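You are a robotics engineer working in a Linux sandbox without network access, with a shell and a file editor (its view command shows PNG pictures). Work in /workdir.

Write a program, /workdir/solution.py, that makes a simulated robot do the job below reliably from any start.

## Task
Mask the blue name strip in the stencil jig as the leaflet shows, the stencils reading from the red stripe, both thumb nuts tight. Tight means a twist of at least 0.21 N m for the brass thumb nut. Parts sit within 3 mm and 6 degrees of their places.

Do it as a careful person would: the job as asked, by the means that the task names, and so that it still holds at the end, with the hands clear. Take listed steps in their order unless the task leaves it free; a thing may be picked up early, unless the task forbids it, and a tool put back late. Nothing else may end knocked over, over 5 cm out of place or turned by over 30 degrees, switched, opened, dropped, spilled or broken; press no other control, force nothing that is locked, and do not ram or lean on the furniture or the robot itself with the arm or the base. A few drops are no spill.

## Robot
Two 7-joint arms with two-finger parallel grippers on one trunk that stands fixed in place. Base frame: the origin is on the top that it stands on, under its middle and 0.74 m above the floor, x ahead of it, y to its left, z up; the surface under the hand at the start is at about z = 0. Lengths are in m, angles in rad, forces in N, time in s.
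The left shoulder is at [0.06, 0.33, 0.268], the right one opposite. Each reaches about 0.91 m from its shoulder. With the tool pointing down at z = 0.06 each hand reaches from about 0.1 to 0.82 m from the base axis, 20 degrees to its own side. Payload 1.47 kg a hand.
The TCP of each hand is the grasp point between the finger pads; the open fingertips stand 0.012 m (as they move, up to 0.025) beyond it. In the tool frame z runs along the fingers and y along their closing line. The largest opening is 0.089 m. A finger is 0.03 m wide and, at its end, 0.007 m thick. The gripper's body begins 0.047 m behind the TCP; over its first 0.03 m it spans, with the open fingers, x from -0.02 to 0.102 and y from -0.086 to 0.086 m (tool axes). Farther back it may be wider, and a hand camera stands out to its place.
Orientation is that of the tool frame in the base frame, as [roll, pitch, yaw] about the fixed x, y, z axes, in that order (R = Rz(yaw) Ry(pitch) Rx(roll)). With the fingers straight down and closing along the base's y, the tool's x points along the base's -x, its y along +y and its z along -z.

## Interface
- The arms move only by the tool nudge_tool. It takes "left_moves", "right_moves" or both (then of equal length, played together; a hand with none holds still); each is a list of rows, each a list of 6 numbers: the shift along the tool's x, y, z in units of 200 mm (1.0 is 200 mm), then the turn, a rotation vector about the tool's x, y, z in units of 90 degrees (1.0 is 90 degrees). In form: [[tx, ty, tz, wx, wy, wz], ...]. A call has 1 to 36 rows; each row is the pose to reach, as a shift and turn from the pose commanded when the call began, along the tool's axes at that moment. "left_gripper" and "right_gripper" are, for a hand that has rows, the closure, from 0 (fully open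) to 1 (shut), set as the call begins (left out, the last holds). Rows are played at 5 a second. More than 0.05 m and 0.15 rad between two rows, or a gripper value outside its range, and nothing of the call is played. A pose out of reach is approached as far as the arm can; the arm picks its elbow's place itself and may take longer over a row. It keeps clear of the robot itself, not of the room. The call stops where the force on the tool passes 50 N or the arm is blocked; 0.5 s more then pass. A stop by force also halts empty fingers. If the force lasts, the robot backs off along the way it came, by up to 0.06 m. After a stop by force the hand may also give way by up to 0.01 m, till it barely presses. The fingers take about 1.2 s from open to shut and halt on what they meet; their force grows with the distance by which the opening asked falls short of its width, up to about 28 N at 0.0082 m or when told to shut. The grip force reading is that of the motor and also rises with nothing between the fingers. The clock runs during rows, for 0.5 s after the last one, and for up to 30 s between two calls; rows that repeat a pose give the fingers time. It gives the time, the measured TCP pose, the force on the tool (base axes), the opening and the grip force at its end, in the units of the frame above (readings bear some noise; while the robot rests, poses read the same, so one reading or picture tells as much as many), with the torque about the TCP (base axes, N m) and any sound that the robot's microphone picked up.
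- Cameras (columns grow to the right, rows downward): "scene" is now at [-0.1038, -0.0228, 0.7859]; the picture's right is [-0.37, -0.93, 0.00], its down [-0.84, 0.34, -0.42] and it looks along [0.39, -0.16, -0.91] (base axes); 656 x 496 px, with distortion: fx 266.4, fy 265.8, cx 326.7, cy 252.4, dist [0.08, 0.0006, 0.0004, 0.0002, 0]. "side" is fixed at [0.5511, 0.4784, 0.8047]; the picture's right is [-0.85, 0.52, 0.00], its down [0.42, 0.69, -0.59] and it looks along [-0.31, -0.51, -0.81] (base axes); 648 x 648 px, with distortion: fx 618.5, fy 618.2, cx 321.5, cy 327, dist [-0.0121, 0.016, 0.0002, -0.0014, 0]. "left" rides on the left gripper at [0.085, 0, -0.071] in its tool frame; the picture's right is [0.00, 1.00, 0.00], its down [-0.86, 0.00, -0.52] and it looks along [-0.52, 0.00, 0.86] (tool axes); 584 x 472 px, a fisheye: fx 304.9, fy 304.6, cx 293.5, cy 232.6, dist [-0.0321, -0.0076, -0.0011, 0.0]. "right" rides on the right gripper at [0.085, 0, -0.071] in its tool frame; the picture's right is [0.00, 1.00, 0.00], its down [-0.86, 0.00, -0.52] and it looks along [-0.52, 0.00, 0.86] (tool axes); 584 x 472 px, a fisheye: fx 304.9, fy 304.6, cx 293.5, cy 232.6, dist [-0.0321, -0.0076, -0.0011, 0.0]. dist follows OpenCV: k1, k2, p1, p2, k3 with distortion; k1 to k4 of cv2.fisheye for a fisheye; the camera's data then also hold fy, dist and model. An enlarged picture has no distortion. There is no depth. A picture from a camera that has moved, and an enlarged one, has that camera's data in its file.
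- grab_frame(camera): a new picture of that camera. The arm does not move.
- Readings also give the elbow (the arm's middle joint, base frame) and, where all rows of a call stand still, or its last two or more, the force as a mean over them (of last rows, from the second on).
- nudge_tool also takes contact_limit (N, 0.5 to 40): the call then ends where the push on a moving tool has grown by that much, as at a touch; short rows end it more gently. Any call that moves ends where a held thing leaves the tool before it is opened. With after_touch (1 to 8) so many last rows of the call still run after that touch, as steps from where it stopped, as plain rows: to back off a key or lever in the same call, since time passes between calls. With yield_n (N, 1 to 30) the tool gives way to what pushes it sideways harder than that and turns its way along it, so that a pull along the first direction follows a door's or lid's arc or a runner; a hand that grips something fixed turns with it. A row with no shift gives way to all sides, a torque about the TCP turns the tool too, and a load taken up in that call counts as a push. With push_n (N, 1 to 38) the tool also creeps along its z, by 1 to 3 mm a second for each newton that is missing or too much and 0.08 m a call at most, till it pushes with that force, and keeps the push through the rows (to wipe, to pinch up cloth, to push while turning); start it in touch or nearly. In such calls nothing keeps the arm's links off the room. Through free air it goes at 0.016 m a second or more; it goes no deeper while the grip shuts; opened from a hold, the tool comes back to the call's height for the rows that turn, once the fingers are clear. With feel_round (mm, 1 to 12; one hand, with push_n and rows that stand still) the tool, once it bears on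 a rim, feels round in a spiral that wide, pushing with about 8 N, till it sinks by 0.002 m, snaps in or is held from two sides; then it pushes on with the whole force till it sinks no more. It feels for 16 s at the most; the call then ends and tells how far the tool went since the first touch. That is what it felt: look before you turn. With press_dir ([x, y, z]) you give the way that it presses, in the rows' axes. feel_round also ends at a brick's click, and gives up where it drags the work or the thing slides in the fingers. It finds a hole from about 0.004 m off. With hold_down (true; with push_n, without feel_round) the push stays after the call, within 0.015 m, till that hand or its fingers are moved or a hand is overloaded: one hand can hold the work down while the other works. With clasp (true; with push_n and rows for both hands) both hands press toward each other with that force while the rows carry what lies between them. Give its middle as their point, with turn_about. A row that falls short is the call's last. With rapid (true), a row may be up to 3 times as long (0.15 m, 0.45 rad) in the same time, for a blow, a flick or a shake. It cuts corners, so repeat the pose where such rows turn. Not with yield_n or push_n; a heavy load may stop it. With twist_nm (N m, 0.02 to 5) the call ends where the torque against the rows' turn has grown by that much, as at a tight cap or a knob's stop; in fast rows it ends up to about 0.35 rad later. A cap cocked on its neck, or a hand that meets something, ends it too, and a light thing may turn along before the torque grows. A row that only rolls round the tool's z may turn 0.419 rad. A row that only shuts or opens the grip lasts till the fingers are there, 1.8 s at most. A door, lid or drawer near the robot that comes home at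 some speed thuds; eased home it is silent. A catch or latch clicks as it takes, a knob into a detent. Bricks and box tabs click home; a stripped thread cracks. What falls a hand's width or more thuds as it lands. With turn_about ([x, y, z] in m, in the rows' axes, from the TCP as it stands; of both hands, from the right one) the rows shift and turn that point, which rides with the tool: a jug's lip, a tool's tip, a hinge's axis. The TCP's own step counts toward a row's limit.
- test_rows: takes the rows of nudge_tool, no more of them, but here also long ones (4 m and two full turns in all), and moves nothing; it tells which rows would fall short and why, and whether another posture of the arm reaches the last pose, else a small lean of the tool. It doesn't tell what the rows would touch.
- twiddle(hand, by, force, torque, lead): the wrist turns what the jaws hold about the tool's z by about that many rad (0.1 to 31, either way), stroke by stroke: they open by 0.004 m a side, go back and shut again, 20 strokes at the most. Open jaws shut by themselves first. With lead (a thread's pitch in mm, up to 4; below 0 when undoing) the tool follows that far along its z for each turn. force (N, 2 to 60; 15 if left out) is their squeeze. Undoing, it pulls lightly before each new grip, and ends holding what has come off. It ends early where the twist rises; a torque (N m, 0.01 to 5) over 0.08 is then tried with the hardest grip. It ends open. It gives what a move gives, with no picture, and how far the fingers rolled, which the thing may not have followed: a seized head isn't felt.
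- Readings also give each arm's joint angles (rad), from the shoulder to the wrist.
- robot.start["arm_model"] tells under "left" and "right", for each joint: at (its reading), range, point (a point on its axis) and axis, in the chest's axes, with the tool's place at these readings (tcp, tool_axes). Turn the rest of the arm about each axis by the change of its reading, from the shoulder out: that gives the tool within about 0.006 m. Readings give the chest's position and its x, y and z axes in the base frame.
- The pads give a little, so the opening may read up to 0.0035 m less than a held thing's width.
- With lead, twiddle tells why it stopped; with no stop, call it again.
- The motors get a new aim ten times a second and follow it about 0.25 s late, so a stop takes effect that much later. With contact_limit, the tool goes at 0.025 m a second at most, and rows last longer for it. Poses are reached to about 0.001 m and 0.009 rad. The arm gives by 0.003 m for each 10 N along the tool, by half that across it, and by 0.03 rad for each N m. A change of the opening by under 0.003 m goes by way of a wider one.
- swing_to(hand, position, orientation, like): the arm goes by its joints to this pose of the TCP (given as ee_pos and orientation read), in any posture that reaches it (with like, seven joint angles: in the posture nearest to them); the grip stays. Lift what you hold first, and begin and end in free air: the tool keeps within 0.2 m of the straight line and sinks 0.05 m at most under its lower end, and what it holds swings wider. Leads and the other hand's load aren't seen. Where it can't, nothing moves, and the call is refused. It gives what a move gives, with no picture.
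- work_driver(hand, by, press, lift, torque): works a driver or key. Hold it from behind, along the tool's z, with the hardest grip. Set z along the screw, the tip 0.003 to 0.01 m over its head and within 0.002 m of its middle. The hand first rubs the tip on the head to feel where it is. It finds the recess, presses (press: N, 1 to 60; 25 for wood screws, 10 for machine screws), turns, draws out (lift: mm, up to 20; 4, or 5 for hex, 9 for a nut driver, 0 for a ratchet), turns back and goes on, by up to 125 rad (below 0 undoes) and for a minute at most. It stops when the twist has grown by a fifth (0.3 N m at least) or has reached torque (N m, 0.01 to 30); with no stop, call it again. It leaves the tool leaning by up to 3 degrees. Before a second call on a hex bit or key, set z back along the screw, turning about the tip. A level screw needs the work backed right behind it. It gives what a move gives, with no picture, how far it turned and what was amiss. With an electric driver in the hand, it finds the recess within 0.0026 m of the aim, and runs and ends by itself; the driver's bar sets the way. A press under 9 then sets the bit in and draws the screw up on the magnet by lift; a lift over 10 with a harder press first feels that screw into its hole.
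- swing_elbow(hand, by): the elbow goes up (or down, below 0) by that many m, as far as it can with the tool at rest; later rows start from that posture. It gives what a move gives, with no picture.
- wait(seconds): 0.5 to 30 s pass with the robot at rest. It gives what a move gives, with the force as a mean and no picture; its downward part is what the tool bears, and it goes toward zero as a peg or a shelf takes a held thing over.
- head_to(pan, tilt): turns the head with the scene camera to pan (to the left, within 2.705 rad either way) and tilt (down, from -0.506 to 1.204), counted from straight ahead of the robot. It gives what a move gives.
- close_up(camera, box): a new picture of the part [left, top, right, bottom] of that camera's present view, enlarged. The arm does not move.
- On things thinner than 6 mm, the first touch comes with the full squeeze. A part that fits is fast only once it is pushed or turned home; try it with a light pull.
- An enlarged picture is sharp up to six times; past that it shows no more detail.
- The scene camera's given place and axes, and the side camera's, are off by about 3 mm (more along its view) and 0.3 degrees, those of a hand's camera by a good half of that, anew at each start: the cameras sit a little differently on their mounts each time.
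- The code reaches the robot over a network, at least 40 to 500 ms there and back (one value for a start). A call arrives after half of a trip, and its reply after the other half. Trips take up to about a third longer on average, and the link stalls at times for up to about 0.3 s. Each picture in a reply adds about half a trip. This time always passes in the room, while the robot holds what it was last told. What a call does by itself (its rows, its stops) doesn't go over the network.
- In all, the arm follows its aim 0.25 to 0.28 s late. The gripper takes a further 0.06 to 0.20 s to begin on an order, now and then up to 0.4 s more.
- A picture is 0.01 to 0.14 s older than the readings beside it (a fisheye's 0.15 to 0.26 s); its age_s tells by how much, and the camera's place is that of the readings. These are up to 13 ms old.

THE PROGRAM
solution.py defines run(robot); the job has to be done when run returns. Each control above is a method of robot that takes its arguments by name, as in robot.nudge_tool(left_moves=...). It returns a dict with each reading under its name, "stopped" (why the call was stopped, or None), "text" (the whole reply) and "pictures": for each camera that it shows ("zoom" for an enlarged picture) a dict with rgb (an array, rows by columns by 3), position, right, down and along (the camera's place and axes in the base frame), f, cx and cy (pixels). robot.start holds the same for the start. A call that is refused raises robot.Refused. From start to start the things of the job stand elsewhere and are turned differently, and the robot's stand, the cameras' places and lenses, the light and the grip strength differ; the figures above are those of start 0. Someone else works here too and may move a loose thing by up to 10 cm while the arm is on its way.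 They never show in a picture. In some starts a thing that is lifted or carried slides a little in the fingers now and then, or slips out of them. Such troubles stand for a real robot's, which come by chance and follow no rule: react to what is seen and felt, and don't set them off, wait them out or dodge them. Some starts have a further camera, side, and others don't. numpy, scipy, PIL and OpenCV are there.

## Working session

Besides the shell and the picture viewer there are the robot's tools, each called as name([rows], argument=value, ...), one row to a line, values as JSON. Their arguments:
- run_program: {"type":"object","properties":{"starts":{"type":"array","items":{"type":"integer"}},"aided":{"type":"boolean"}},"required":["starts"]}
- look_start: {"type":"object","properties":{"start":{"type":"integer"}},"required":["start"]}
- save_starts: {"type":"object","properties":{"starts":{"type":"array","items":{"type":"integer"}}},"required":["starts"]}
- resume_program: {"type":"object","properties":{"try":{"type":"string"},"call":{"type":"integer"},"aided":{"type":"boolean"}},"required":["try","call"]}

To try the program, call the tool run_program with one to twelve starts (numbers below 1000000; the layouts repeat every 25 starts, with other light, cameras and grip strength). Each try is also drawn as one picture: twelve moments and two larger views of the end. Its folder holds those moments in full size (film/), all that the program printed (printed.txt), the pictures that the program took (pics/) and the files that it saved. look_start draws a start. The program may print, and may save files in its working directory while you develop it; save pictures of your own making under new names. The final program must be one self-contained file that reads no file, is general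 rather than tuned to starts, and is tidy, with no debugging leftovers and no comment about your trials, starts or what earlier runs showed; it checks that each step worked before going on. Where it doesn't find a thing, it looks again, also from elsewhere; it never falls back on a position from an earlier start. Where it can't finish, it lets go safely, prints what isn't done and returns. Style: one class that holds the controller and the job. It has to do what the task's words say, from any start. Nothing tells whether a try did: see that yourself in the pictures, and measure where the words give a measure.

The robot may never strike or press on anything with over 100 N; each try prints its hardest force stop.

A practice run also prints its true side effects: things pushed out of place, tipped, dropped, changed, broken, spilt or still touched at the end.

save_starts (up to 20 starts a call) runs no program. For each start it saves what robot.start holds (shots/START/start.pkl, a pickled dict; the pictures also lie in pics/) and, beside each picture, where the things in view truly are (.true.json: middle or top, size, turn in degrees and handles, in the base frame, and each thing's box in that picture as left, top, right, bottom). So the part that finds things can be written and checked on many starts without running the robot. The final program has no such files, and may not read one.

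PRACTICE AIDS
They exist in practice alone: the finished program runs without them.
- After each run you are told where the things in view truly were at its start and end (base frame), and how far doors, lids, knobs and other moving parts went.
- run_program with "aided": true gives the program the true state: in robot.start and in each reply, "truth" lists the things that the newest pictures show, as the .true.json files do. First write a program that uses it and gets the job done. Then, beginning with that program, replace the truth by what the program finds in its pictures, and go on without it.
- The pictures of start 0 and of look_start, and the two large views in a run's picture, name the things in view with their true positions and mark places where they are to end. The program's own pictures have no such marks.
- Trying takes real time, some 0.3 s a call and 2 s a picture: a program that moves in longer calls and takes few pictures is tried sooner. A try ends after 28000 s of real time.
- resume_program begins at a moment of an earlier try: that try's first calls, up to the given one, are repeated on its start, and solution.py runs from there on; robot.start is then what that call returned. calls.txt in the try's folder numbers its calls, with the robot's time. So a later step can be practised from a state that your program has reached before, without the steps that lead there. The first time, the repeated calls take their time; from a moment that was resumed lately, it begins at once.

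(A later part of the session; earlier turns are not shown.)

```bash
cd /workdir; cat src/h_job.py
```

```text
    # ------------------------------------------------------------------ handling a part

    def holding(self, hand):
        part = self.held[hand]
        return part is not None and abs(self.state[hand + "_grip_width"] - part["width"] + 0.001) < 0.004

    def measure_held(self, hand):
        """Fits the pose of the part in the fingers, where it may have slid; false if it can't be seen there."""
        part = self.held[hand]
        kind, model = part["kind"], self.models[part["name"] or part["kind"]]
        view = self.zoom(hand, self.corners(kind, self.tool(hand) @ part["in_hand"], 0.012))
        tool = view["given"] @ np.linalg.inv(self.pose(CAMERA_PLACE, CAMERA_AXES))
        fits = []
        for shift, turn in SLIDES:
            start = tool @ self.pose(shift, (0, turn, 0)) @ part["in_hand"]
            pose = self.refine(view, model, start, IN_FINGERS[kind], *RADII[kind], axes=tool[:3, :3])
            fits.append((self.agreement(view, model, pose) - 0.05 * any((*shift, turn)), pose))
            if fits[0][0] > 0.8:
                break
        merit, pose = max(fits, key=lambda fit: fit[0])
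        self.dbg("held", hand, merit, len(fits), view, model, pose, part["in_hand"], np.linalg.inv(tool) @ pose)
        if merit > 0.5:
            part["in_hand"] = np.linalg.inv(tool) @ pose
        return merit > 0.5

    def shows(self, hand, part, pose):
        """Whether a close picture bears out that a part lies in this pose."""
        view = self.zoom(hand, self.corners(part["kind"], pose, 0.012))
        edges, found = self.confirm(view, self.models[part["name"] or part["kind"]], pose)
        error = self.between(pose, found)
        self.dbg("shows", part, edges, error, found)
        return edges > 0.45 and np.linalg.norm(error[:3]) < 0.003 and (part["kind"] == "nut" or abs(error[5]) < 0.08)

    def carry_to(self, hand, pose, stride=0.025, **options):
        """Moves the held part along a straight line to a pose."""
        return self.glide(hand, pose @ np.linalg.inv(self.held[hand]["in_hand"]), stride, **options)

    def grasp(self, part, plan):
        """From over a part: goes down, sees that it is still there and grips it."""
        hand, tool = plan["hand"], part["pose"] @ plan["tool"]
        above, near = tool @ self.pose((0, 0, -0.08)), tool @ self.pose((0, 0, -0.04))
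        self.set_opening(hand, plan["opening"])
        if self.glide(hand, above) and self.glide(hand, near, 0.01, contact_limit=8):
            if part.get("on stud") or self.shows(hand, part, part["pose"]):
                self.glide(hand, tool, 0.004, contact_limit=6)
        if np.linalg.norm(self.tool(hand)[:3, 3] - tool[:3, 3]) < 0.004:
            self.set_opening(hand, 0)
            in_hand = self.centred(np.linalg.inv(self.tool(hand)) @ part["pose"], np.linalg.inv(plan["tool"]))
            self.held[hand] = {**part, "width": plan["width"], "in_hand": in_hand}
        if self.holding(hand):
            return True
        self.held[hand] = None
        self.setbacks.append((hand, tool))
        self.set_opening(hand, plan["opening"])
        self.glide(hand, above)
        return False

    def lift(self, hand):
        """Lifts the gripped part clear of its neighbours, but lets go of one that holds fast."""
        start = self.aim[hand]
        if not self.glide(hand, self.raised(start, 0.012), 0.003, contact_limit=10) and self.holding(hand):
            self.setbacks.append((hand, start))
            self.glide(hand, start, 0.003, contact_limit=15)
            self.let_go(hand)
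            return False
        self.dbg("lifted", self.state[hand + "_force"], self.state[hand + "_grip_force"])
        self.glide(hand, self.raised(start, LIFT[self.held[hand]["kind"]]), 0.02)
        return self.holding(hand)

    def centred(self, found, planned):
        """A part's pose in the hand once the fingers have squared it up and drawn it to their middle."""
        slip = self.between(np.eye(4), found @ np.linalg.inv(planned)) * (1, 0, 1, 0, 1, 0)
        return self.pose(slip[:3], slip[3:]) @ planned

    def forget(self, part):
        self.loose = [other for other in self.loose if other is not part]

    def bring(self, plan):
        """Carries the held part to over its goal."""
        hand = plan["hand"]
        part = self.held[hand]
        tool = self.raised(plan["goal"], 0.7 * LIFT[part["kind"]]) @ np.linalg.inv(part["in_hand"])
        joints, reached = self.converge(hand, tool[None], plan["there"][None])
        return reached[0] and self.travel(hand, joints[0]) and self.holding(hand)

    def height(self, hand, goal):
        """How high the held part is over a goal."""
        return (self.tool(hand) @ self.held[hand]["in_hand"])[2, 3] - goal[2, 3]

    def lower(self, hand, goal, force):
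        """Lowers the held part till it touches; returns how high over the goal it then is."""
        if self.carry_to(hand, self.raised(goal, 0.024), 0.012, contact_limit=force + 4):
            self.carry_to(hand, self.raised(goal, -0.005), 0.002, contact_limit=force)
        self.dbg("lowered", hand, self.height(hand, goal))
        return self.height(hand, goal)

    def let_go(self, hand):
        """Opens the fingers and draws the hand back; returns the part, in the pose where it was left."""
        part, self.held[hand] = self.held[hand], None
        part["pose"] = self.tool(hand) @ part["in_hand"]
        self.aim[hand] = self.tool(hand)
        self.set_opening(hand, min(part["width"] + 0.012, OPENING))
        self.glide(hand, self.aim[hand] @ self.pose((0, 0, -0.03)), 0.01)
        self.glide(hand, self.aim[hand] @ self.pose((0, 0, 0.03 - RETREAT[part["kind"]])), **{hand + "_gripper": 0.0})
        return part

    def set_aside(self, plan):
        """Puts the held part down on the plan's goal, and looks how it lies there."""
        hand = plan["hand"]
        if not self.bring(plan):
            return False
        self.measure_held(hand)
        self.lower(hand, plan["goal"], 5)
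        part = self.let_go(hand)
        if not self.inspect(hand, part):
            return False
        self.loose.append(part)
        return True

    def hover(self, hand, goal):
        """Holds the part over a goal and measures it there."""
        return self.carry_to(hand, self.raised(goal, 0.035)) and self.holding(hand) and self.measure_held(hand)

    def insert(self, hand, seat):
        """Puts the held part into its seat, lifting it and trying again where it lands on something."""
        dithers = iter(np.array(DITHERS))
        shift = next(dithers)
        for tries in range(len(DITHERS) - 1):
            goal = self.pose(self.jig[:3, :2] @ shift) @ seat
            if not self.hover(hand, goal):
                return False
            height = self.lower(hand, goal, 8)
            if height < 0.0018 + 0.0003 * tries and self.holding(hand):
                return self.shows(hand, self.let_go(hand), seat)
            on_neighbour = self.held[hand]["kind"] == "stencil" and height < 0.005 and shift[0] < 0.0015
            shift = shift + (0.0007, 0) if on_neighbour else next(dithers)
        return False

    def find_stud(self, hand, seat):
        """Sets the held nut on its stud, feeling for the thread where it lands on the stud's end."""
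        for dither in DITHERS:
            goal = self.raised(seat, THREAD_LENGTH) @ self.pose((*dither, 0))
            if not self.hover(hand, goal) or abs(self.held[hand]["in_hand"][0, 2]) > 0.09:
                return False
            height = self.lower(hand, goal, 5)
            if abs(height) < 0.001 or not self.holding(hand):
                return self.holding(hand)
            if height > -0.003:
                self.state = self.robot.nudge_tool(push_n=6, feel_round=5, **{hand + "_moves": [[0.0] * 6] * 2})
                self.aim[hand] = self.tool(hand)
                self.dbg("felt", hand, self.height(hand, goal))
                if "sank" in (self.state["stopped"] or "") and -0.004 < self.height(hand, goal) < 0.005:
                    return self.holding(hand)
        return False

    def wrench(self, hand):
        """Turns a nut on with the hardest grip, till the twist is ample or the fingers slip; returns the twist."""
        self.glide(hand, self.aim[hand] @ self.pose(turn=(0, 0, -1.0)))
        self.set_opening(hand, 0)
        twists = [0]
        while len(twists) < 18 and max(twists) < AMPLE_TWIST:
            self.nudge(hand, [self.aim[hand] @ self.pose(turn=(0, 0, 0.11))])
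            twists.append(self.state[hand + "_ft_torque"][2])
        self.set_opening(hand, 0.045)
        self.dbg("wrench", twists)
        return max(twists)

    def tighten(self, hand, seat):
        """Runs the nut down its stud, draws it tight and lets go; tells whether it is tight on the frame."""
        twist = 0
        for _ in range(7):
            self.state = self.robot.twiddle(hand=hand, by=31, lead=THREAD_PITCH_MM, torque=0.15)
            self.aim[hand] = self.tool(hand)
            self.dbg("twiddle", hand, self.height(hand, seat))
            if "twist" in (self.state["stopped"] or ""):
                twist = self.wrench(hand)
            elif self.state["stopped"]:
                break
            if twist > ENOUGH_TWIST:
                break
        down = self.height(hand, seat) < 0.6 * THREAD_LENGTH
        return (self.shows(hand, self.let_go(hand), seat) or down) and twist > ENOUGH_TWIST

    # ------------------------------------------------------------------ the job

    def hems_in(self, other, part):
        """Whether another loose part lies so close to a part that it may be in the fingers' way."""
        balls = self.part_balls(other["kind"], other["pose"])
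        box = np.linalg.inv([part["pose"]]), np.array([HALF[part["kind"]]])
        return other is not part and self.gaps(balls[None, :, :3], balls[:, 3], box)[0] < 0.025

    def choose(self, step):
        """The loose part to handle next and a plan for it: straight to its seat if that is easy, else by a detour."""
        kind, name, _ = step
        strays = sorted(filter(self.on_jig, self.loose), key=lambda part: -part["pose"][2, 3])
        parts = (strays[:1] or [part for part in self.loose if part["name"] == name]
                 or [part for part in self.loose if part["kind"] == kind and part["name"] is None])
        plans = [(part, self.plan_direct(part, self.seats(*step))) for part in parts
                 if part["name"] == name and len(strays) < 2]
        if all(plan is None or plan["cost"] > 3 for _, plan in plans):
            plans += [(part, self.plan_detour(part, self.seats(*step))) for part in parts if not part.get("on stud")]
        if all(plan is None for _, plan in plans):
            plans = [(other, self.plan_detour(other, self.seats(*step))) for other in self.loose
                     if any(self.hems_in(other, part) for part in parts)]
        return min([(part, plan) for part, plan in plans if plan is not None], default=(None, None),
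                   key=lambda choice: choice[1]["cost"] + 2 * (not choice[1]["direct"]) - 2 * choice[0]["merit"])

    def reach_over(self, step):
        """Brings a hand over a part for this step and has a close look at it; returns the part and the plan."""
        looked = []
        for _ in range(7):
            part, plan = self.choose(step)
            if plan is None:
                break
            hand = plan["hand"]
            self.dbg("plan", part, plan)
            measured = (id(part), hand) in looked
            if measured and np.abs(plan["above"] - self.joints(hand)).max() < 0.3:
                return part, plan
            if not (self.make_way(hand) and self.travel(hand, plan["above"])):
                self.setbacks.append((hand, part["pose"] @ plan["tool"]))
            elif measured:
                return part, plan
            elif self.inspect(hand, part):
                self.dbg("seen", part)
                looked.append((id(part), hand))
            else:
                return part, None
        return None, None

    def deliver(self, part, plan):
        """Does with the gripped part what the plan says."""
        hand, goal = plan["hand"], plan["goal"]
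        if part.get("on stud"):
            return self.tighten(hand, goal)
        if not self.lift(hand):
            return False
        if not plan["direct"]:
            return self.set_aside(plan)
        if part["kind"] == "nut":
            return self.bring(plan) and self.find_stud(hand, goal) and self.tighten(hand, goal)
        return self.bring(plan) and self.insert(hand, goal)

    def attempt(self, step):
        """One try at a step of the leaflet; returns None if all went as planned, else where to look for the part."""
        part, plan = self.reach_over(step)
        if part is None:
            return []
        self.forget(part)
        if plan is None or not self.grasp(part, plan):
            return [part["pose"][:3, 3]]
        if not self.on_jig(part):
            self.home[part["name"]] = part["pose"]
        hand = plan["hand"]
        if self.deliver(part, plan):
            if plan["direct"]:
                self.seated.append({**part, "pose": plan["goal"], "step": step})
            return None
        if self.holding(hand):
            self.setbacks.append((hand, plan["goal"] @ plan["tool"]))
            if self.put_back(part, plan):
                return None
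        return [self.tool(hand)[:3, 3] * (1, 1, 0)]

    def put_back(self, part, plan):
        """Returns the held part to where it lay, or else sets it down right where the hand is."""
        hand = plan["hand"]
        self.glide(hand, self.raised(self.aim[hand], 0.03))
        homes = [self.home.get(part["name"], part["pose"]), part["pose"]]
        back = self.best_set_down(part, [(plan, home, 10 * rank) for rank, home in enumerate(homes)])
        if back is not None and self.set_aside(back):
            return True
        self.set_down(hand)
        return False

    def set_down(self, hand):
        """Lowers whatever the hand holds till it rests on something, and lets go."""
        if self.holding(hand):
            self.glide(hand, self.raised(self.aim[hand], -self.aim[hand][2, 3]), 0.005, contact_limit=5)
            self.let_go(hand)

    def review(self):
        """Looks at the seated stencils again, and strikes off those that are not in their seats."""
        stencils = self.seated_stencils()
        for distance in (0.27, 0.2):
            hand = self.look_at(np.mean([part["pose"][:3, 3] for part in stencils], 0), distance) if stencils else None
            stencils = [part for part in stencils if hand is None or not self.shows(hand, part, part["pose"])]
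        self.seated = [part for part in self.seated if not any(part is other for other in stencils)]
        return [part["pose"][:3, 3] for part in stencils] or None

    def steps_left(self):
        return [step for step in STEPS if step not in [part["step"] for part in self.seated]]

    def assemble(self):
        """Works through the leaflet, and looks for the parts again after whatever goes amiss."""
        tries = Counter()
        self.survey()
        while self.steps_left() and tries[self.steps_left()[0]] < 10:
            step = self.steps_left()[0]
            tries[step] += 1
            covering = step[0] == "frame" or step[0] == "stencil" and tries[step] > 2
            lost = self.review() if covering and not any(map(self.on_jig, self.loose)) else None
            lost = lost or self.attempt(step)
            if lost is not None:
                self.held = {hand: None for hand in HANDS}
                if not lost or tries[step] % 3 == 0:
                    self.loose = []
                self.survey(lost)

    def run(self):
        try:
            if self.find_jig() and self.calibrate():
                self.assemble()
        except self.robot.Refused as refusal:
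            print(f"The robot refused a call: {refusal}")
        for hand in HANDS:
            self.set_down(hand)
        for hand in HANDS:
            self.make_way(hand)
        for kind, name, _ in self.steps_left():
            print(f"Not done: the {name} is not in its place.")
```

```bash
cd /workdir; cat src/d_pictures.py src/e_fit.py
```

```text
    # ------------------------------------------------------------------ pictures

    def view(self, camera, picture):
        """A picture with its camera's data, ready for use."""
        axes = Rotation.from_matrix(np.array([picture["right"], picture["down"], picture["along"]]).T).as_matrix()
        rgb = cv2.GaussianBlur(np.asarray(picture["rgb"], np.float32), (0, 0), 0.7)
        k, reach = picture.get("dist"), np.tan(ANGLES)
        if picture.get("model") == "fisheye":
            reach = ANGLES * (1 + k[0] * ANGLES ** 2 + k[1] * ANGLES ** 4 + k[2] * ANGLES ** 6)
        elif k is not None:
            reach = np.maximum.accumulate(reach * (1 + k[0] * reach ** 2 + k[1] * reach ** 4))
        return {"camera": camera, "given": self.pose(picture["position"], axes), "rgb": rgb, "reach": reach,
                "focal": np.array([picture["f"], picture.get("fy", picture["f"])]),
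                "centre": np.array([picture["cx"], picture["cy"]]), "size": np.array(rgb.shape[1::-1]),
                "round": picture.get("model") == "fisheye", "opening": self.state.get(camera + "_grip_width")}

    def eye(self, view):
        """The pose of the camera that took a view."""
        return view["given"] @ self.mount.get(view["camera"], np.eye(4))

    def project(self, view, points):
        local = self.apply(np.linalg.inv(self.eye(view)), points)
        radius = np.hypot(local[..., 0], local[..., 1]) + 1e-9
        reach = np.interp(np.arctan2(radius, local[..., 2]), ANGLES, view["reach"])
        return local[..., :2] * (reach / radius)[..., None] * view["focal"] + view["centre"]

    def rays(self, view, spots):
        flat = (np.asarray(spots, float) - view["centre"]) / view["focal"]
        reach = np.linalg.norm(flat, axis=-1, keepdims=True) + 1e-9
        angle = np.interp(reach, view["reach"], ANGLES)
        return np.concatenate([flat / reach * np.sin(angle), np.cos(angle)], -1) @ self.eye(view)[:3, :3].T

    def ground(self, view, spots, height):
        """Where the lines of sight through some spots of a picture meet a level plane."""
        rays, eye = self.rays(view, spots), self.eye(view)[:3, 3]
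        return eye + rays * ((height - eye[2]) / np.minimum(rays[..., 2:], -0.01))

    @staticmethod
    def colours(view, spots):
        spots = spots.astype(np.float32)
        return cv2.remap(view["rgb"], spots[..., 0], spots[..., 1], cv2.INTER_LINEAR, borderMode=cv2.BORDER_REPLICATE)

    @staticmethod
    def cue(kind, rgb):
        """How much colours look like those of a kind of part; glare counts toward brass."""
        glare = np.clip((rgb[..., :2].min(-1) - 235) / 15, 0, 1) if kind == "nut" else 0
        return np.log(rgb + 10) @ np.array(CUES[kind], np.float32) + glare

    def in_sight(self, view, points):
        """Whether points lie within a picture and are not behind the gripper that carries its camera."""
        spots = self.project(view, points)
        seen = ((spots > 3) & (spots < view["size"] - 4)).all(-1)
        if view["camera"] in HANDS:
            eye = self.eye(view)
            tool = view["given"] @ np.linalg.inv(self.pose(CAMERA_PLACE, CAMERA_AXES))
            gap, tip = view["opening"] / 2, self.fingertip(view["opening"])
            boxes = [(-0.03, 0.03, -0.1, 0.1, -0.12, -0.045)]
            for side in (1, -1):
                boxes += [(-0.016, 0.016, *sorted(side * np.array([gap + 0.0005, gap + 0.014])), -0.05, tip + 0.001),
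                          (-0.02, 0.02, *sorted(side * np.array([gap + 0.004, gap + 0.045])), -0.08, tip - 0.034)]
            solids = self.solids([(self.rectangle(*box[:4]), *box[4:]) for box in boxes])
            seen &= ~self.blocked(solids, tool, points, eye[:3, 3])
            if view["round"]:
                seen &= np.linalg.norm(spots - view["centre"], axis=-1) < 0.97 * view["focal"][0]
        return seen

    def photo(self, camera):
        time.sleep(0.3)
        return self.view(camera, self.robot.grab_frame(camera=camera)["pictures"][camera])

    def zoom(self, camera, points):
        """An enlarged picture of the part of a hand camera's view that holds these points."""
        whole = self.view(camera, self.robot.start["pictures"][camera])
        whole["given"] = self.tool(camera) @ self.pose(CAMERA_PLACE, CAMERA_AXES)
        spots = self.project(whole, points)
        side = np.ptp(spots, axis=0).max() + 12
        if side > 330:
            return self.photo(camera)
        side = max(side, 90)
        corner = np.clip((spots.min(0) + spots.max(0) - side) / 2, 0, whole["size"] - side - 1)
        time.sleep(0.3)
        reply = self.robot.close_up(camera=camera, box=[int(v) for v in (*corner, *(corner + side))])
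        return self.view(camera, reply["pictures"]["zoom"])

    def look_at(self, point, distance, hands=HANDS, yaws=None):
        """Brings a hand's camera to where it sees a point from above; returns that hand, or None."""
        yaws = np.arange(12) * np.pi / 6 if yaws is None else yaws
        boxes, choices = self.obstacles(), []
        for penalty, lean, slant in ((0, 0.25, 0.2), (0.3, 0, 0.45), (1.0, -0.25, 0.7), (0.8, 0.54, -0.15)):
            sight = np.array([-np.sin(slant + lean), 0, np.cos(slant + lean)])
            line = CAMERA_PLACE + np.arange(0.03, distance - 0.07, 0.02)[:, None] * sight
            balls = np.vstack([self.gripper_balls(OPENING) + (0, 0, 0, 0.015), np.c_[line, np.full(len(line), 0.02)]])
            back = self.pose(-CAMERA_PLACE - distance * sight)
            tools = [self.pointing_down(point, yaw, lean) @ back for yaw in yaws]
            for hand in hands:
                joints, cost = self.free_postures(hand, tools, balls, boxes)
                cost = cost + penalty + self.effort(hand, joints)
                choices += [(c, hand, q) for c, q in zip(cost, joints) if np.isfinite(c)]
        for _, hand, joints in sorted(choices, key=lambda choice: choice[0])[:4]:
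            if self.make_way(hand) and self.travel(hand, joints):
                if self.state[hand + "_grip_width"] < OPENING - 0.005:
                    self.set_opening(hand, OPENING)
                return hand
        return None

    # ------------------------------------------------------------------ shapes and their edges

    @staticmethod
    def rectangle(x0, x1, y0, y1):
        return np.array([(x0, y0), (x1, y0), (x1, y1), (x0, y1)], float)

    @staticmethod
    def polygon(x, radius, corners=16):
        angles = (np.arange(corners) + 0.5) * 2 * np.pi / corners
        return np.c_[x + radius * np.cos(angles), radius * np.sin(angles)]

    @staticmethod
    def solids(prisms):
        """The bounding planes of convex prisms (outline, bottom, top), and where each prism's planes begin."""
        planes = []
        for outline, bottom, top in prisms:
            sides = np.roll(outline, -1, 0) - outline
            normals = sides[:, ::-1] * (1, -1) / np.linalg.norm(sides, axis=1)[:, None]
            walls = np.c_[normals, np.zeros(len(sides)), (normals * outline).sum(1)]
            planes.append(np.vstack([walls, (0, 0, 1, top), (0, 0, -1, -bottom)]))
        return np.vstack(planes), np.cumsum([0] + [len(group) for group in planes[:-1]])

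    def blocked(self, solids, pose, points, eye, beyond=0.0):
        """Whether the lines of sight to points, carried on by a share beyond them, pass through solids."""
        planes, starts = solids
        inverse = np.linalg.inv(pose)
        here = self.apply(inverse, points) @ planes[:, :3].T - planes[:, 3] + 0.0002
        slope = self.apply(inverse, eye) @ planes[:, :3].T - planes[:, 3] + 0.0002 - here
        crossing = -here / np.where(np.abs(slope) < 1e-9, 1e-9, slope)
        enter = np.maximum.reduceat(np.where(slope <= -1e-9, crossing, -beyond), starts, -1)
        leave = np.minimum.reduceat(np.where(slope > -1e-9, crossing, 1), starts, -1)
        return (enter < leave).any(-1)

    def model(self, kind, prisms, spacing, holes=(), body=None):
        """Points along the edges of prisms (outline, bottom, top, weight) and round the mouths of their holes."""
        rows = []

        def add(first, second, normal, other, weight):
            length = np.linalg.norm(np.subtract(second, first))
            count = int(length / spacing) + 1
            weight *= min(1.0, 1.5 * length / count / spacing, np.sqrt(12 / count))
            for share in (np.arange(count) + 0.5) / count:
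                rows.append([*(np.array(first) * (1 - share) + np.array(second) * share),
                             *np.subtract(second, first) / length, *normal, *other, weight])

        up = np.array([0, 0, 1.0])
        for outline, bottom, top, weight in [*prisms, *[(ring[::-1], None, z, w) for ring, z, w in holes]]:
            ahead = np.roll(outline, -1, 0)
            normals = np.cross(np.c_[ahead - outline, np.zeros(len(outline))], up)
            normals /= np.linalg.norm(normals, axis=1)[:, None]
            for i, (a, b) in enumerate(zip(outline, ahead)):
                add((*a, top), (*b, top), normals[i], up * (np.sign(top) if bottom is None else 1), weight)
                if bottom is not None and top - bottom > 0.001:
                    add((*a, bottom), (*b, bottom), normals[i], -up, 0.4 * weight)
                    add((*a, bottom), (*a, top), normals[i], normals[i - 1], 0.4 * weight)
        rows = np.array(rows)
        return {"kind": kind, "points": rows[:, :3], "along": rows[:, 3:6], "normals": rows[:, 6:12].reshape(-1, 2, 3),
                "weight": rows[:, 12], "solids": self.solids([prism[:3] for prism in body or prisms]),
                "bodies": [np.array([(*xy, z) for xy in prism[0] for z in prism[1:3]]) for prism in body or prisms]}

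    def build_models(self):
        box, ring = self.rectangle, self.polygon
        stencil = [(box(-0.0195, 0.0195, -0.0265, 0.0265), 0.007, 0.01, 1),
                   (box(-0.0145, 0.0145, 0.0226, 0.0263), -0.0095, 0.007, 0.25),
                   (box(-0.0145, 0.0145, -0.0263, -0.0226), -0.0095, 0.007, 0.25)]
        bars = [box(-x, x, -y, y) + middle[:2] for middle, (x, y, _) in BARS]
        stripe = (box(-0.1403, 0.1403, -0.052, -0.044), 0.0208, 0.0211, 1)
        jig = [stripe, (box(-0.1693, 0.1693, -0.0544, 0.0544), 0.009, 0.0208, 0.6)]
        for x in (-1, 1):
            jig += [(box(0.1245 * x - 0.0037, 0.1245 * x + 0.0037, -0.0192, 0.0192), 0.0208, 0.028, 1),
                    (ring(STUD_X * x, 0.011), 0.0208, 0.0427, 2)]
        models = {
            "stripe": self.model("stripe", [stripe], 0.004),
            "jig": self.model("stripe", jig, 0.005),
            "strip": self.model("strip", [(box(-0.1193, 0.1193, -0.0214, 0.0214), -0.0095, 0.0095, 1)], 0.005),
            "stencil": self.model("stencil", stencil, 0.003),
            "frame": self.model("frame", [(box(-0.1644, 0.1644, -0.0398, 0.0398), -0.005, 0.005, 1)], 0.006,
                                [(box(-0.1167, 0.1167, -0.019, 0.019), 0.005, 1), (ring(STUD_X, 0.005, 8), 0.005, 2),
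                                 (ring(-STUD_X, 0.005, 8), 0.005, 2)], [(bar, -0.005, 0.005) for bar in bars]),
            "nut": self.model("nut", [(ring(0, 0.0146, 12), -0.0035, 0.0085, 1), (ring(0, 0.009), -0.0085, -0.003, 1)],
                              0.002, [(ring(0, 0.0045, 12), 0.0085, 0.6), (ring(0, 0.0045, 12), -0.0085, 0.6)])}
        models["hub"] = self.model("nut", [], 0.002, [(ring(0, 0.009), -0.0085, 1)], [(ring(0, 0.009), -0.0085, 0)])
        for name, rings in GLYPHS.items():
            holes = [(np.array(outline) / 1000, 0.01, 1) for outline in rings]
            models[name] = self.model("stencil", stencil, 0.003, holes)
            models[name + " glyph"] = self.model("stencil", [], 0.002, holes, stencil)
        return models

    def edge_offsets(self, view, model, pose, radius, by_colour):
        """For the visible points of a model: how far across its edge the nearest edge of the picture lies.

        By colour, only the outline is used, and only steps away from the part's own colour count.
        Returns the points, the directions across, the offsets, the size of a pixel there and the weights.
        """
        eye = self.eye(view)[:3, 3]
        points, normals = self.apply(pose, model["points"]), model["normals"] @ pose[:3, :3].T
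        sight = (eye - points) / np.linalg.norm(eye - points, axis=1)[:, None]
        across = np.cross(model["along"] @ pose[:3, :3].T, sight)
        length = np.linalg.norm(across, axis=1)
        across *= (np.sign((across * normals.sum(1)).sum(1)) / (length + 1e-9))[:, None]
        facing = (normals * sight[:, None]).sum(2)
        use = (facing.max(1) > 0.03) & (length > 0.25)
        use &= (facing.min(1) < 0) | ((normals[:, 0] * normals[:, 1]).sum(1) < 0.5)
        use[use] = self.in_sight(view, points[use]) & ~self.blocked(model["solids"], pose, points[use], eye)
        if by_colour:
            use[use] = ~self.blocked(model["solids"], pose, points[use] + 0.0002 * across[use], eye, 1.0)
        points, across, weight = points[use], across[use], model["weight"][use]
        if len(points) < 8:
            return points, across, np.full(len(points), np.nan), np.ones(len(points)), weight
        spots = self.project(view, points)
        drift = (self.project(view, points + 1e-4 * across) - spots) / 1e-4
        pixel = 1 / (np.linalg.norm(drift, axis=1) + 1e-6)
        offsets = np.arange(-12, 13) * np.maximum(radius / 10, 0.6 * pixel)[:, None]
        profile = self.colours(view, spots[:, None] + offsets[..., None] * drift[:, None])
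        if by_colour:
            cue = self.cue(model["kind"], profile)
            step, least = cue[:, :-2] - cue[:, 2:], 0.04
        else:
            step = np.linalg.norm(profile[:, :-2] - profile[:, 2:], axis=2)
            step, least = step / (profile.mean((1, 2))[:, None] + 25), 0.035
        before, peak, after = step[:, :-2], step[:, 1:-1], step[:, 2:]
        offsets = offsets[:, 2:-2]
        nearness = np.exp(-0.5 * (offsets / np.maximum(0.7 * radius, 1.2 * pixel)[:, None]) ** 2)
        merit = np.where((peak >= before) & (peak > after) & (peak > least), np.abs(peak) ** 0.7 * nearness, 0)
        best = np.arange(len(points)), merit.argmax(1)
        shift = 0.5 * (before - after)[best] / np.minimum((before - 2 * peak + after)[best], -1e-9)
        found = offsets[best] + shift * (offsets[:, 1] - offsets[:, 0])
        return points, across, np.where(merit[best] > 0, found, np.nan), pixel, weight

    @staticmethod
    def leverage(frame, points, across):
        """How the edges' offsets answer to shifts and turns in a frame's axes."""
        return np.c_[across @ frame[:3, :3], np.cross(points - frame[:3, 3], across) @ frame[:3, :3]]

    @staticmethod
    def solve(lever, edges, radius, spread, strayed):
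        """The step that best takes up the edges' offsets, leaving out missing edges and playing down far ones."""
        offsets, pixel, weight = edges[2:]
        noise, stiffness = np.hypot(0.4 * pixel, 0.12 * radius), 1 / np.array(spread, float) ** 2
        step = np.zeros(len(stiffness))
        for _ in range(4):
            trust = 0.3 * weight / noise ** 2 / (1 + ((offsets - lever @ step) / (2 * noise)) ** 2) ** 1.5
            weighted = lever.T * np.nan_to_num(trust)
            step = np.linalg.solve(weighted @ lever + np.diag(stiffness),
                                   weighted @ np.nan_to_num(offsets) - stiffness * strayed)
        return step

    def refine(self, view, model, pose, spread, coarse=(), fine=(), axes=None):
        """Moves a model onto a picture's edges, first by colour and then by all edges, for each search radius.

        The spread tells how far it may stray, in shifts and turns of the given axes or else of its own.
        """
        first = frame = self.pose(pose[:3, 3], pose[:3, :3] if axes is None else axes)
        for by_colour, radius in [(True, r) for r in coarse] + [(False, r) for r in fine]:
            edges = self.edge_offsets(view, model, frame @ np.linalg.inv(first) @ pose, radius, by_colour)
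            step = self.solve(self.leverage(frame, *edges[:2]), edges, radius, spread, self.between(first, frame))
            frame = frame @ self.pose(step[:3], step[3:])
        return frame @ np.linalg.inv(first) @ pose

    def agreement(self, view, model, pose):
        """The share of a model's visible edges that a picture bears out."""
        _, _, offsets, pixel, weight = self.edge_offsets(view, model, pose, 0.0005, False)
        good = np.nan_to_num(np.exp(-0.5 * (offsets / np.hypot(0.7 * pixel, 0.0002)) ** 2))
        return good @ weight / (weight.sum() + 0.02 * model["weight"].sum())

    def confirm(self, view, model, pose):
        """Fits a model close to a pose, shifting it level; returns how well the picture agrees, and the fit."""
        fits = [self.refine(view, model, self.pose((x, y, 0)) @ pose, LEVEL, fine=FINE, axes=np.eye(3))
                for x, y in [(0, 0), *itertools.product((-0.0013, 0.0013), repeat=2)]]
        return max([(self.agreement(view, model, fit), fit) for fit in fits], key=lambda result: result[0])
```

```bash
cd /workdir; cat src/f_find.py; cat snap.py pic.py t31.py lg.sh
```

```text
    # ------------------------------------------------------------------ finding things

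    def chart(self, view, kind, middle, reach, cell, plain=False):
        """A level map round a place that tells, from 0 to 1, how far each cell stands out in a kind's colour.

        A plain map, for a thing that its colour doesn't set off, tells how smooth the picture is.
        """
        line = np.arange(-reach, reach, cell)
        points = middle + np.dstack([*np.meshgrid(line, line), np.zeros((len(line), len(line)))])
        seen, colours = self.in_sight(view, points), self.colours(view, self.project(view, points))
        eye = self.eye(view)[:3, 3]
        if kind != "stripe":
            centre, (x, y, z), lean = ROOM[2]
            leaflet = self.solids([(self.rectangle(-x, x, -y, y), -z, z)])
            seen &= ~self.blocked(leaflet, self.jig @ self.pose(centre, (lean, 0, 0)), points, eye)
            seen &= (np.abs(self.apply(np.linalg.inv(self.jig), points)[..., :2] - (0, -0.05)) < (0.68, 0.42)).all(2)
            seen &= points[..., 0] > -0.03
        for arm in self.arms.values():
            column = self.solids([(self.polygon(0, 0.068, 10), -0.1, 0.02), (self.polygon(0, 0.05, 6), 0, 0.32)])
            seen[seen] = ~self.blocked(column, self.pose(arm["foot"]), points[seen], eye)
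        values = np.ones(seen.shape)
        if kind != "frame":
            cue = self.cue(kind, colours)
            usual = np.median(cue[seen]) if seen.any() else 0
            cue = np.where(seen, np.maximum(cue, usual - 0.2) if kind in SMALL else cue, usual).astype(np.float32)
            cue = cv2.morphologyEx(cue, cv2.MORPH_TOPHAT, np.ones((int(0.031 / cell) * 2 + 1,) * 2, np.uint8))
            values = np.clip(1.25 * cue - 0.25, 0, 1) * seen
        if plain:
            steps = cv2.morphologyEx(np.log(colours + 10), cv2.MORPH_GRADIENT, np.ones((3, 3), np.uint8))
            values = np.where(seen, values * np.exp(-steps.max(2) / 0.2), 0.6)
        return {"points": points, "cell": cell, "eye": eye, "plain": plain, "values": values.astype(np.float32)}

    def shadow(self, chart, kind, pose):
        """The cells of a chart that a thing covers, as the chart's camera sees it."""
        mask, corner, eye = np.zeros(chart["values"].shape, np.uint8), chart["points"][0, 0], chart["eye"]
        for body in self.models[kind]["bodies"]:
            sight = self.apply(pose, body) - eye
            cells = (eye + sight * (corner[2] - eye[2]) / np.minimum(sight[:, 2:], -0.01) - corner) / chart["cell"]
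            cv2.fillConvexPoly(mask, cv2.convexHull((16 * cells[:, :2]).astype(np.int32)), 1, shift=4)
        return mask

    def stamp(self, chart, kind, pose):
        """Weights that set the cells under a thing against those just round it."""
        covered = self.shadow(chart, kind, pose)
        inside = cv2.erode(covered, cv2.getStructuringElement(cv2.MORPH_CROSS, (3, 3)))
        border = cv2.dilate(covered, cv2.getStructuringElement(cv2.MORPH_ELLIPSE, (7, 7))) - covered
        if chart["plain"]:
            inside, border = cv2.erode(inside, np.ones((3, 3), np.uint8)), covered - inside
        return (inside / max(inside.sum(), 1) - border / max(border.sum(), 1)).astype(np.float32)

    def search(self, chart, kind, poses):
        """Slides a thing over a chart in each of these poses; gives (score, pose) for each one's best place."""
        found = []
        for pose in poses:
            stamp = self.stamp(chart, kind, pose)
            x, y, width, height = cv2.boundingRect((stamp != 0).astype(np.uint8))
            scores = cv2.matchTemplate(chart["values"], stamp[y:y + height, x:x + width], cv2.TM_CCORR)
            _, score, _, (column, row) = cv2.minMaxLoc(scores)
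            found.append((score, self.pose(chart["cell"] * np.array([column - x, row - y, 0])) @ pose))
        return sorted(found, key=lambda match: -match[0])

    def find_stripe(self, views):
        """The jig's rough pose from its red stripe, which faces the robot, and the score of that match."""
        middle = np.array([0.35, -0.2, 0.021])
        charts = [self.chart(view, "stripe", middle, 0.7, 0.003) for view in views]
        chart = {**charts[0], "values": np.max([chart["values"] for chart in charts], 0)}
        score, jig = self.search(chart, "stripe", [self.pose(middle * (1, 1, 0), (0, 0, -yaw))
                                                   for yaw in np.arange(90) * np.pi / 90])[0]
        return jig, score

    def adjust(self, views):
        """Fits the jig's place, and how the hand cameras sit on their mounts, to views of the empty jig."""
        first = self.jig
        spread = (0.01, 0.01, 1e-5, 1e-5, 1e-5, 0.03) + (0.0015, 0.0015, 0.003, 0.002, 0.002, 0.002) * 2
        stages = [("stripe", radius) for radius in (0.01, 0.01, 0.005, 0.003, 0.002)]
        for name, radius in stages + [("jig", radius) for radius in (0.002, 0.0015, 0.001, 0.001, 0.0005, 0.0005)]:
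            found = [self.edge_offsets(view, self.models[name], self.jig, radius, name == "stripe") for view in views]
            lever = np.vstack([np.hstack([self.leverage(self.jig, *edges[:2])] + [
                -self.leverage(self.eye(view), *edges[:2]) * (view["camera"] == hand) for hand in HANDS])
                for view, edges in zip(views, found)])
            strayed = np.concatenate([self.between(first, self.jig)]
                                     + [self.between(np.eye(4), self.mount[hand]) for hand in HANDS])
            edges = [np.concatenate(column) for column in zip(*found)]
            steps = self.solve(lever, edges, radius, spread, strayed).reshape(3, 2, 3)
            self.jig = self.jig @ self.pose(*steps[0])
            self.mount = {hand: self.mount[hand] @ self.pose(*step) for hand, step in zip(HANDS, steps[1:])}

    def corners(self, kind, pose, margin=0.0):
        return self.apply(pose, np.array(list(itertools.product((-1, 1), repeat=3))) * np.add(HALF[kind], margin))

    def floor(self, points):
        """The height of what lies under some points: the table, the board, the jig or what is seated in it."""
        inverse = np.linalg.inv(self.jig)
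        local = self.apply(inverse, points)[..., :2]
        bodies = [middle + np.outer((-1, 1), half) for middle, half, _ in (ROOM[1], ROOM[7])]
        bodies += [self.apply(inverse @ part["pose"], body) for part in self.seated
                   for body in self.models[part["kind"]]["bodies"]]
        return np.max([((local > body.min(0)[:2]) & (local < body.max(0)[:2])).all(-1) * body[:, 2].max()
                       for body in bodies], 0)

    def seated_stencils(self):
        return [part for part in self.seated if part["kind"] == "stencil"]

    def on_jig(self, part):
        return self.floor(part["pose"][:3, 3]) > BOARD_TOP + 0.001

    def read_glyph(self, view, part):
        """Names a stencil by its cut-out, and turns its frame so that the glyph stands upright in it."""
        readings = []
        for name, yaw in itertools.product(GLYPHS, (0, np.pi)):
            glyph, pose = self.models[name + " glyph"], part["pose"] @ self.pose(turn=(0, 0, yaw))
            pose = self.refine(view, glyph, pose, (0.0003,) * 3 + (0.01,) * 3, fine=(0.001,))
            readings.append((self.agreement(view, glyph, pose), name, pose))
        merit, name, pose = max(readings, key=lambda reading: reading[0])
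        rival = max(other for other, other_name, _ in readings if other_name != name)
        if merit < max(0.55, rival + 0.12):
            return part
        pose = self.refine(view, self.models[name], pose, LOOSE, fine=(0.001, 0.0005, 0.0005))
        return {**part, "name": name, "pose": pose}

    def read_hub(self, view, nut):
        """Tells which face of a nut is turned to the camera by whether the rim of its hub shows."""
        sight = self.eye(view)[:3, 3] - nut["pose"][:3, 3]
        if abs(nut["pose"][:3, 2] @ sight) < 0.45 * np.linalg.norm(sight):
            return nut
        flipped = self.refine(view, self.models["nut"], nut["pose"] @ self.pose((0, 0, 2 * RIM_Z), (np.pi, 0, 0)),
                              LOOSE, fine=FINE)
        poses = sorted([nut["pose"], self.landed(view, "nut", flipped)], key=lambda pose: -pose[:3, 2] @ sight)
        hub = self.refine(view, self.models["hub"], poses[1], (0.0005,) * 3 + (0.01,) * 3, fine=FINE[1:])
        return {**nut, "pose": poses[int(self.agreement(view, self.models["hub"], hub) > 0.62)]}

    def afloat(self, kind, pose):
        """How far a part in this pose would hover over what lies under it."""
        points = self.apply(pose, np.vstack(self.models[kind]["bodies"]))
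        return (points[:, 2] - self.floor(points if kind != "nut" else pose[:3, 3])).min()

    def landed(self, view, kind, pose):
        """A part's pose, moved along the line of sight till it rests on what lies under it."""
        sight = pose[:3, 3] - self.eye(view)[:3, 3]
        return self.pose(-self.afloat(kind, pose) * sight / sight[2]) @ pose

    def recognise(self, view, kinds, place, reach, others, guesses=()):
        """The part of one of these kinds, and not one of the others, that best explains a view round a place.

        On the seated stencils a nut's colour is masked by theirs; it is then told by its edges, and only close by.
        """
        long = kinds[0] not in SMALL
        masked = kinds == ("nut",) and any(np.linalg.norm(part["pose"][:2, 3] - place[:2]) < 0.03
                                           for part in self.seated_stencils())
        charts = {kind: self.chart(view, kind, place, 0.043 if masked else reach, 0.003 if long else 0.0012,
                                   masked or kind == "frame") for kind in kinds}
        for stencil in self.seated_stencils() if "nut" in kinds and not masked else ():
            charts["nut"]["values"][self.shadow(charts["nut"], "stencil", stencil["pose"]) > 0] = 0
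        yaws = np.linspace(0, np.pi, 45 if long else 18, endpoint=False)
        matches = [(*self.search(charts[kind], kind, [self.pose(place, (0, 0, yaw)) @ self.pose(turn=(*tilt, 0))
                                                      for yaw in yaws])[0], kind)
                   for kind in kinds for tilt in ATTITUDES[kind]]
        matches = sorted(matches, key=lambda match: -match[0])
        starts = [(pose, kind) for score, pose, kind in matches[:10] if score > max(0.2, matches[0][0] - 0.2)]
        starts = [(pose, kind, LOOSE) for pose, kind in starts + [(pose, kinds[0]) for pose in guesses]]
        # A long part's distance is hard to tell, so it is also tried lying flat on what is under it.
        starts += [(self.landed(view, kind, self.pose(pose[:3, 3], (0, 0, np.arctan2(pose[1, 0], pose[0, 0])))),
                    kind, LEVEL) for pose, kind, _ in starts if long and pose[2, 2] > 0.99]
        parts = []
        for pose, kind, spread in starts:
            coarse, fine = RADII[kind]
            pose = self.refine(view, self.models[kind], pose, spread, *(((), coarse + fine) if masked else RADII[kind]))
            if not long and any(np.linalg.norm(pose[:3, 3] - other["pose"][:3, 3]) < 0.015
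                                for other in others if other["kind"] in SMALL):
                continue
            edges = self.agreement(view, self.models[kind], pose)
            area = np.vdot(self.stamp(charts[kind], kind, pose), charts[kind]["values"])
            gap = self.afloat(kind, pose)
            if kind == "nut" and abs(gap) < 0.08 * np.linalg.norm(pose[:3, 3] - self.eye(view)[:3, 3]):
                # A nut's rim is too soft to tell its distance by; what it lies on tells that.
                pose, gap = self.landed(view, kind, pose), 0
            merit = edges + 0.7 * area - (50 if long else 10) * min(abs(gap), 0.004 if long else 0.01)
            merit -= 0.04 * min(1.0, 2 * np.arccos(pose[2, 2] * 0.9999))
            parts.append({"kind": kind, "name": None if kind == "stencil" else kind, "pose": pose, "edges": edges,
                          "area": area, "merit": merit})
        part = max(parts, key=lambda part: part["merit"], default=None)
        if part is None or part["edges"] < 0.55 or part["area"] < 0.15:
            return None
        if part["kind"] == "nut":
            return self.note_stud(self.read_hub(view, part))
        return self.read_glyph(view, part) if part["kind"] == "stencil" else part

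    def note_stud(self, nut):
        """Marks a nut that stands on a stud; it may be screwed on, and is taken to be halfway down the thread."""
        for x in (-STUD_X, STUD_X):
            place = self.apply(self.jig, (x, 0, SEAT_Z["nut"] + THREAD_LENGTH / 2))
            offset = nut["pose"][:3, 3] - place
            if np.hypot(*offset[:2]) < 0.009 and abs(offset[2]) < 0.02 and nut["pose"][2, 2] > 0.93:
                return {**nut, "pose": self.pose(place), "on stud": True}
        return {**nut, "on stud": False}

    def inspect(self, hand, part):
        """Takes a close look at a part from where the hand is, and notes what it shows; false if it isn't there."""
        kind, pose = part["kind"], part["pose"]
        view = self.zoom(hand, self.corners(kind, pose, 0.018))
        others = [other for other in self.loose + self.seated if other is not part]
        found = self.recognise(view, (kind,), pose[:3, 3], HALF[kind][0] + 0.045, others, [pose])
        part.update(found or {})
        return found is not None

    def scan(self, hand, known, enough):
        """Adds to the known parts those that a hand's camera shows well enough; returns the spots left in doubt."""
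        view = self.photo(hand)
        middle = np.array([*self.eye(view)[:2, 3], 0.018])
        for kind in sorted(set(self.missing(known)) - set(SMALL)):
            part = self.recognise(view, (kind,), middle, 0.5, known)
            if part is not None and self.inspect(hand, part):
                known.append(part)
        chart = self.chart(view, "nut", middle, 0.45, 0.003)
        on_jig = self.floor(chart["points"]) > BOARD_TOP + 0.001
        yellow = np.where(on_jig, self.chart(view, "stencil", middle, 0.45, 0.003)["values"], chart["values"])
        doubtful = []
        for _ in range(14):
            for part in known:
                if part["kind"] in SMALL:
                    yellow[cv2.dilate(self.shadow(chart, part["kind"], part["pose"]), np.ones((5, 5))) > 0] = 0
            _, peak, _, (column, row) = cv2.minMaxLoc(cv2.GaussianBlur(yellow, (0, 0), 3))
            if peak < 0.16:
                break
            cv2.circle(yellow, (column, row), 8, 0, -1)
            spot = chart["points"][row, column]
            height = self.floor(spot) + 0.012 + 0.012 * on_jig[row, column]
            spot = chart["eye"] + (spot - chart["eye"]) * (chart["eye"][2] - height) / (chart["eye"][2] - spot[2])
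            close = self.zoom(hand, self.corners("nut", self.pose(spot), (0.04, 0.04, 0)))
            part = self.recognise(close, SMALL, spot, 0.07, known)
            if part is None or part["edges"] + part["area"] < enough:
                doubtful.append(spot)
            elif all(np.linalg.norm(part["pose"][:3, 3] - other["pose"][:3, 3]) > 0.02
                     for other in known if other["kind"] in SMALL):
                known.append(part)
        return doubtful

    def scan_stencils(self, hand, known):
        """Adds to the known parts a nut that lies on the seated stencils, where it hides some of a cut-out."""
        for stencil in self.seated_stencils():
            above = self.raised(stencil["pose"], HALF["stencil"][2] + HALF["nut"][2])
            view = self.zoom(hand, self.corners("nut", above, (0.03, 0.03, 0)))
            if self.confirm(view, self.models[stencil["name"] + " glyph"], stencil["pose"])[0] < 0.85:
                nut = self.recognise(view, ("nut",), above[:3, 3], 0.043, known)
                if nut is not None:
                    known.append(nut)
                    return

    def missing(self, known):
        return Counter(step[0] for step in STEPS) - Counter(part["kind"] for part in known)

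    def survey(self, likely=()):
        """Finds the parts that aren't known, looking from as many places as that takes."""
        known, doubtful = self.seated + self.loose, []
        places = [(spot, 0.4) for spot in likely] + [(self.apply(self.jig, (x, y, 0)), 0.5) for x, y in LOOKOUTS]
        for _ in range(len(places) + 4):
            doubtful = [spot for spot in doubtful
                        if all(np.linalg.norm(spot - part["pose"][:3, 3]) > 0.04 for part in known)]
            if not self.missing(known) or not places + doubtful:
                break
            place, distance = places.pop(0) if places else (doubtful.pop(0), 0.22)
            hand = self.look_at(place, distance)
            if hand is None:
                continue
            doubtful += self.scan(hand, known, 1.4 if distance > 0.3 else 1.1)
            if self.missing(known)["nut"] and np.linalg.norm(place[:2] - self.jig[:2, 3]) < 0.27:
                self.scan_stencils(hand, known)
        self.loose = known[len(self.seated):]

    def find_jig(self):
        """Finds the jig in the first pictures, or else by looking round, and makes sure of it from close by."""
        views = [self.view(camera, picture) for camera, picture in self.robot.start["pictures"].items()]
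        for hand in HANDS:
            self.withdraw(hand)
        for y in (None, -0.1, 0.2, -0.45):
            if y is not None:
                hand = self.look_at((0.3, y, 0.1), 0.4)
                views = [self.photo("scene"), *([self.photo(hand)] if hand else [])]
            self.jig, score = self.find_stripe(views)
            hand = self.look_at(self.raised(self.jig, 0.09)[:3, 3], 0.38) if score > 0.4 else None
            if hand is not None:
                self.jig, score = self.find_stripe([self.photo(hand)])
                if score > 0.6:
                    return True
            self.jig = None
        return False

    def calibrate(self):
        """Measures the jig and the hand cameras by looking at the jig from three sides with each hand."""
        views, heading = [], np.arctan2(self.jig[1, 1], self.jig[0, 1])
        middle = self.apply(self.jig, (0, 0, 0.02))
        outline = self.apply(self.jig, self.models["jig"]["bodies"][1] * (1.05, 1.2, 1))
        for hand in sorted(HANDS, key=lambda hand: -self.tool(hand)[0, 3]):
            for yaws in ((0, 0.3, -0.3), (1.57, -1.57, 1.2, -1.2), (3.14, 2.8, -2.8, 2.5, -2.5, 2.1, -2.1)):
                if any(self.look_at(middle, distance, [hand], heading + np.array(yaws)) for distance in (0.32, 0.24)):
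                    views.append(self.zoom(hand, outline))
        if len(views) < 2:
            return False
        self.adjust(views)
        return np.median([self.agreement(view, self.models["jig"], self.jig) for view in views]) > 0.55
import pickle,numpy as np,copy
from mock import *
def load(run,call=None,g=None):
    g=g or build(); D=pickle.load(open(f'/workdir/runs/{run}/data.pkl','rb'))
    class M:
        Refused=Refused; start=D['start']
    g['StencilJob'].dbg=lambda *a:None
    J=g['StencilJob'](M); call=max(D['snaps']) if call is None else call
    J.__dict__.update(copy.deepcopy(D['snaps'][call])); J.state=dict(D['start'])
    for h in('left','right'): J.state[h+'_joint angles']=g['PARKED']; J.state[h+'_grip_width']=0.089
    return g,J,D
import json,glob,numpy as np,os
from PIL import Image
def rgb(run,D,n):
    fs=sorted((f for f in glob.glob(f'/workdir/runs/{run}/pics/*.png') if not os.path.basename(f).startswith('000_')),key=lambda f:int(os.path.basename(f).split('_')[0]))
    fs=fs[len(fs)-len(D['pics']):]
    i=[p['n'] for p in D['pics']].index(n); return np.array(Image.open(fs[i]).convert('RGB'))
def getview(J,D,run,n):
    rec=[p for p in D['pics'] if p['n']==n][0]; p=dict(rec['pic']); p['rgb']=rgb(run,D,n)
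    J.state[rec['camera']+'_grip_width']=rec['w']
    return J.view(rec['camera'],p),rec
def montage(ims,cols,size,out='/workdir/v/m.png'):
    m=Image.new('RGB',(cols*size,-(-len(ims)//cols)*size))
    for i,im in enumerate(ims):
        im=Image.fromarray(np.clip(im,0,255).astype(np.uint8))
        im=im.resize((size*im.width//max(im.size),size*im.height//max(im.size)),Image.BICUBIC)
        m.paste(im,(i%cols*size,i//cols*size))
    m.save(out)
from snap import *
import time
np.set_printoptions(precision=3,suppress=True,linewidth=200)
for run,call in(('031_start13',367),):
  g,J,D=load(run,call); J.setbacks=[]; part=J.loose[0]; print(part['pose'][:3,2:].T,[p['name'] for p in J.loose], J.held)
  G=J.slanted_grips(part); t=time.time(); T=J.takeable(part,G); print(len(G),len(T),time.time()-t)
  for x in T[:6]: print(x['hand'],round(x['cost'],2),x['width'],x['opening'],x['roomy'],np.linalg.inv(x['tool'])[:3,3]*1000,(part['pose']@x['tool'])[:3,2],[round(c,1) for _,c in J.turnings(part,x)])
  print(J.free_spots(part,J.seats(*J.steps_left()[0]))[:3])
  boxes=J.obstacles([part]); R=[]
  for x in G:
    for sp in(0.018,0.008,0.006):
      balls=np.vstack([J.gripper_balls(x['width']+sp),J.gripper_balls(x['width'])]); T=(part['pose']@x['tool'])[None]
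      gap=J.tool_gaps(T,balls,boxes)[0]; cr=J.crowding('right',T,balls)[0]
      if gap>-0.002 and cr<0.015: R.append((gap,cr,sp,x,T,balls))
  print(len(R))
  for gap,cr,sp,x,T,balls in sorted(R,key=lambda r:-min(r[0],0.002)+0.2*r[1])[:14]:
      print(f'{gap*1000:.1f} {cr*1000:.1f}',sp,x['width'],np.linalg.inv(x['tool'])[:3,3]*1000,T[0,:3,2],T[0,2,0].round(2),[J.free_postures(h,T,balls,boxes)[1][0].round(1) for h in('left','right')],[J.postures(h,T)[1].min().round(1) for h in('left','right')])
for d in runs/$1_start*; do echo "== $d"; grep -E "DROPTEST|calibrate|FAILED|wrench|REFUSED|arrived|SOUND|review \[|attempt .*\[|put_back|Traceback|Error|STOP (swing|nudge_tool.*(force|left the))" $d/log.txt | sed -e 's/stopped\( in row [0-9]*\)\? (\(left\|right\) hand)//' -e 's/; the commanded.*//' -e 's/array//g' | awk '/wrench/{m=0;for(i=4;i<=NF;i++){v=$i;gsub(/[\[\],]/,"",v); if(v+0>m)m=v+0}; print $1,$2,"wrench max",m,"n",NF-3; next}{print}' | cut -c1-150;  echo -n "  detours $(grep -c 'DETOUR' $d/log.txt) low shows: "; grep shows $d/log.txt | awk '{print $5,$4}' | sort -n | head -4 | tr '\n' ';'; echo -n " low held: "; grep " held " $d/log.txt | grep -v STOP| awk '{print $4}' | sort -n | head -2 | tr '\n' ';'; echo -n " retries: "; grep " lowered " $d/log.txt | awk '$4>2.0' | wc -l; done
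```

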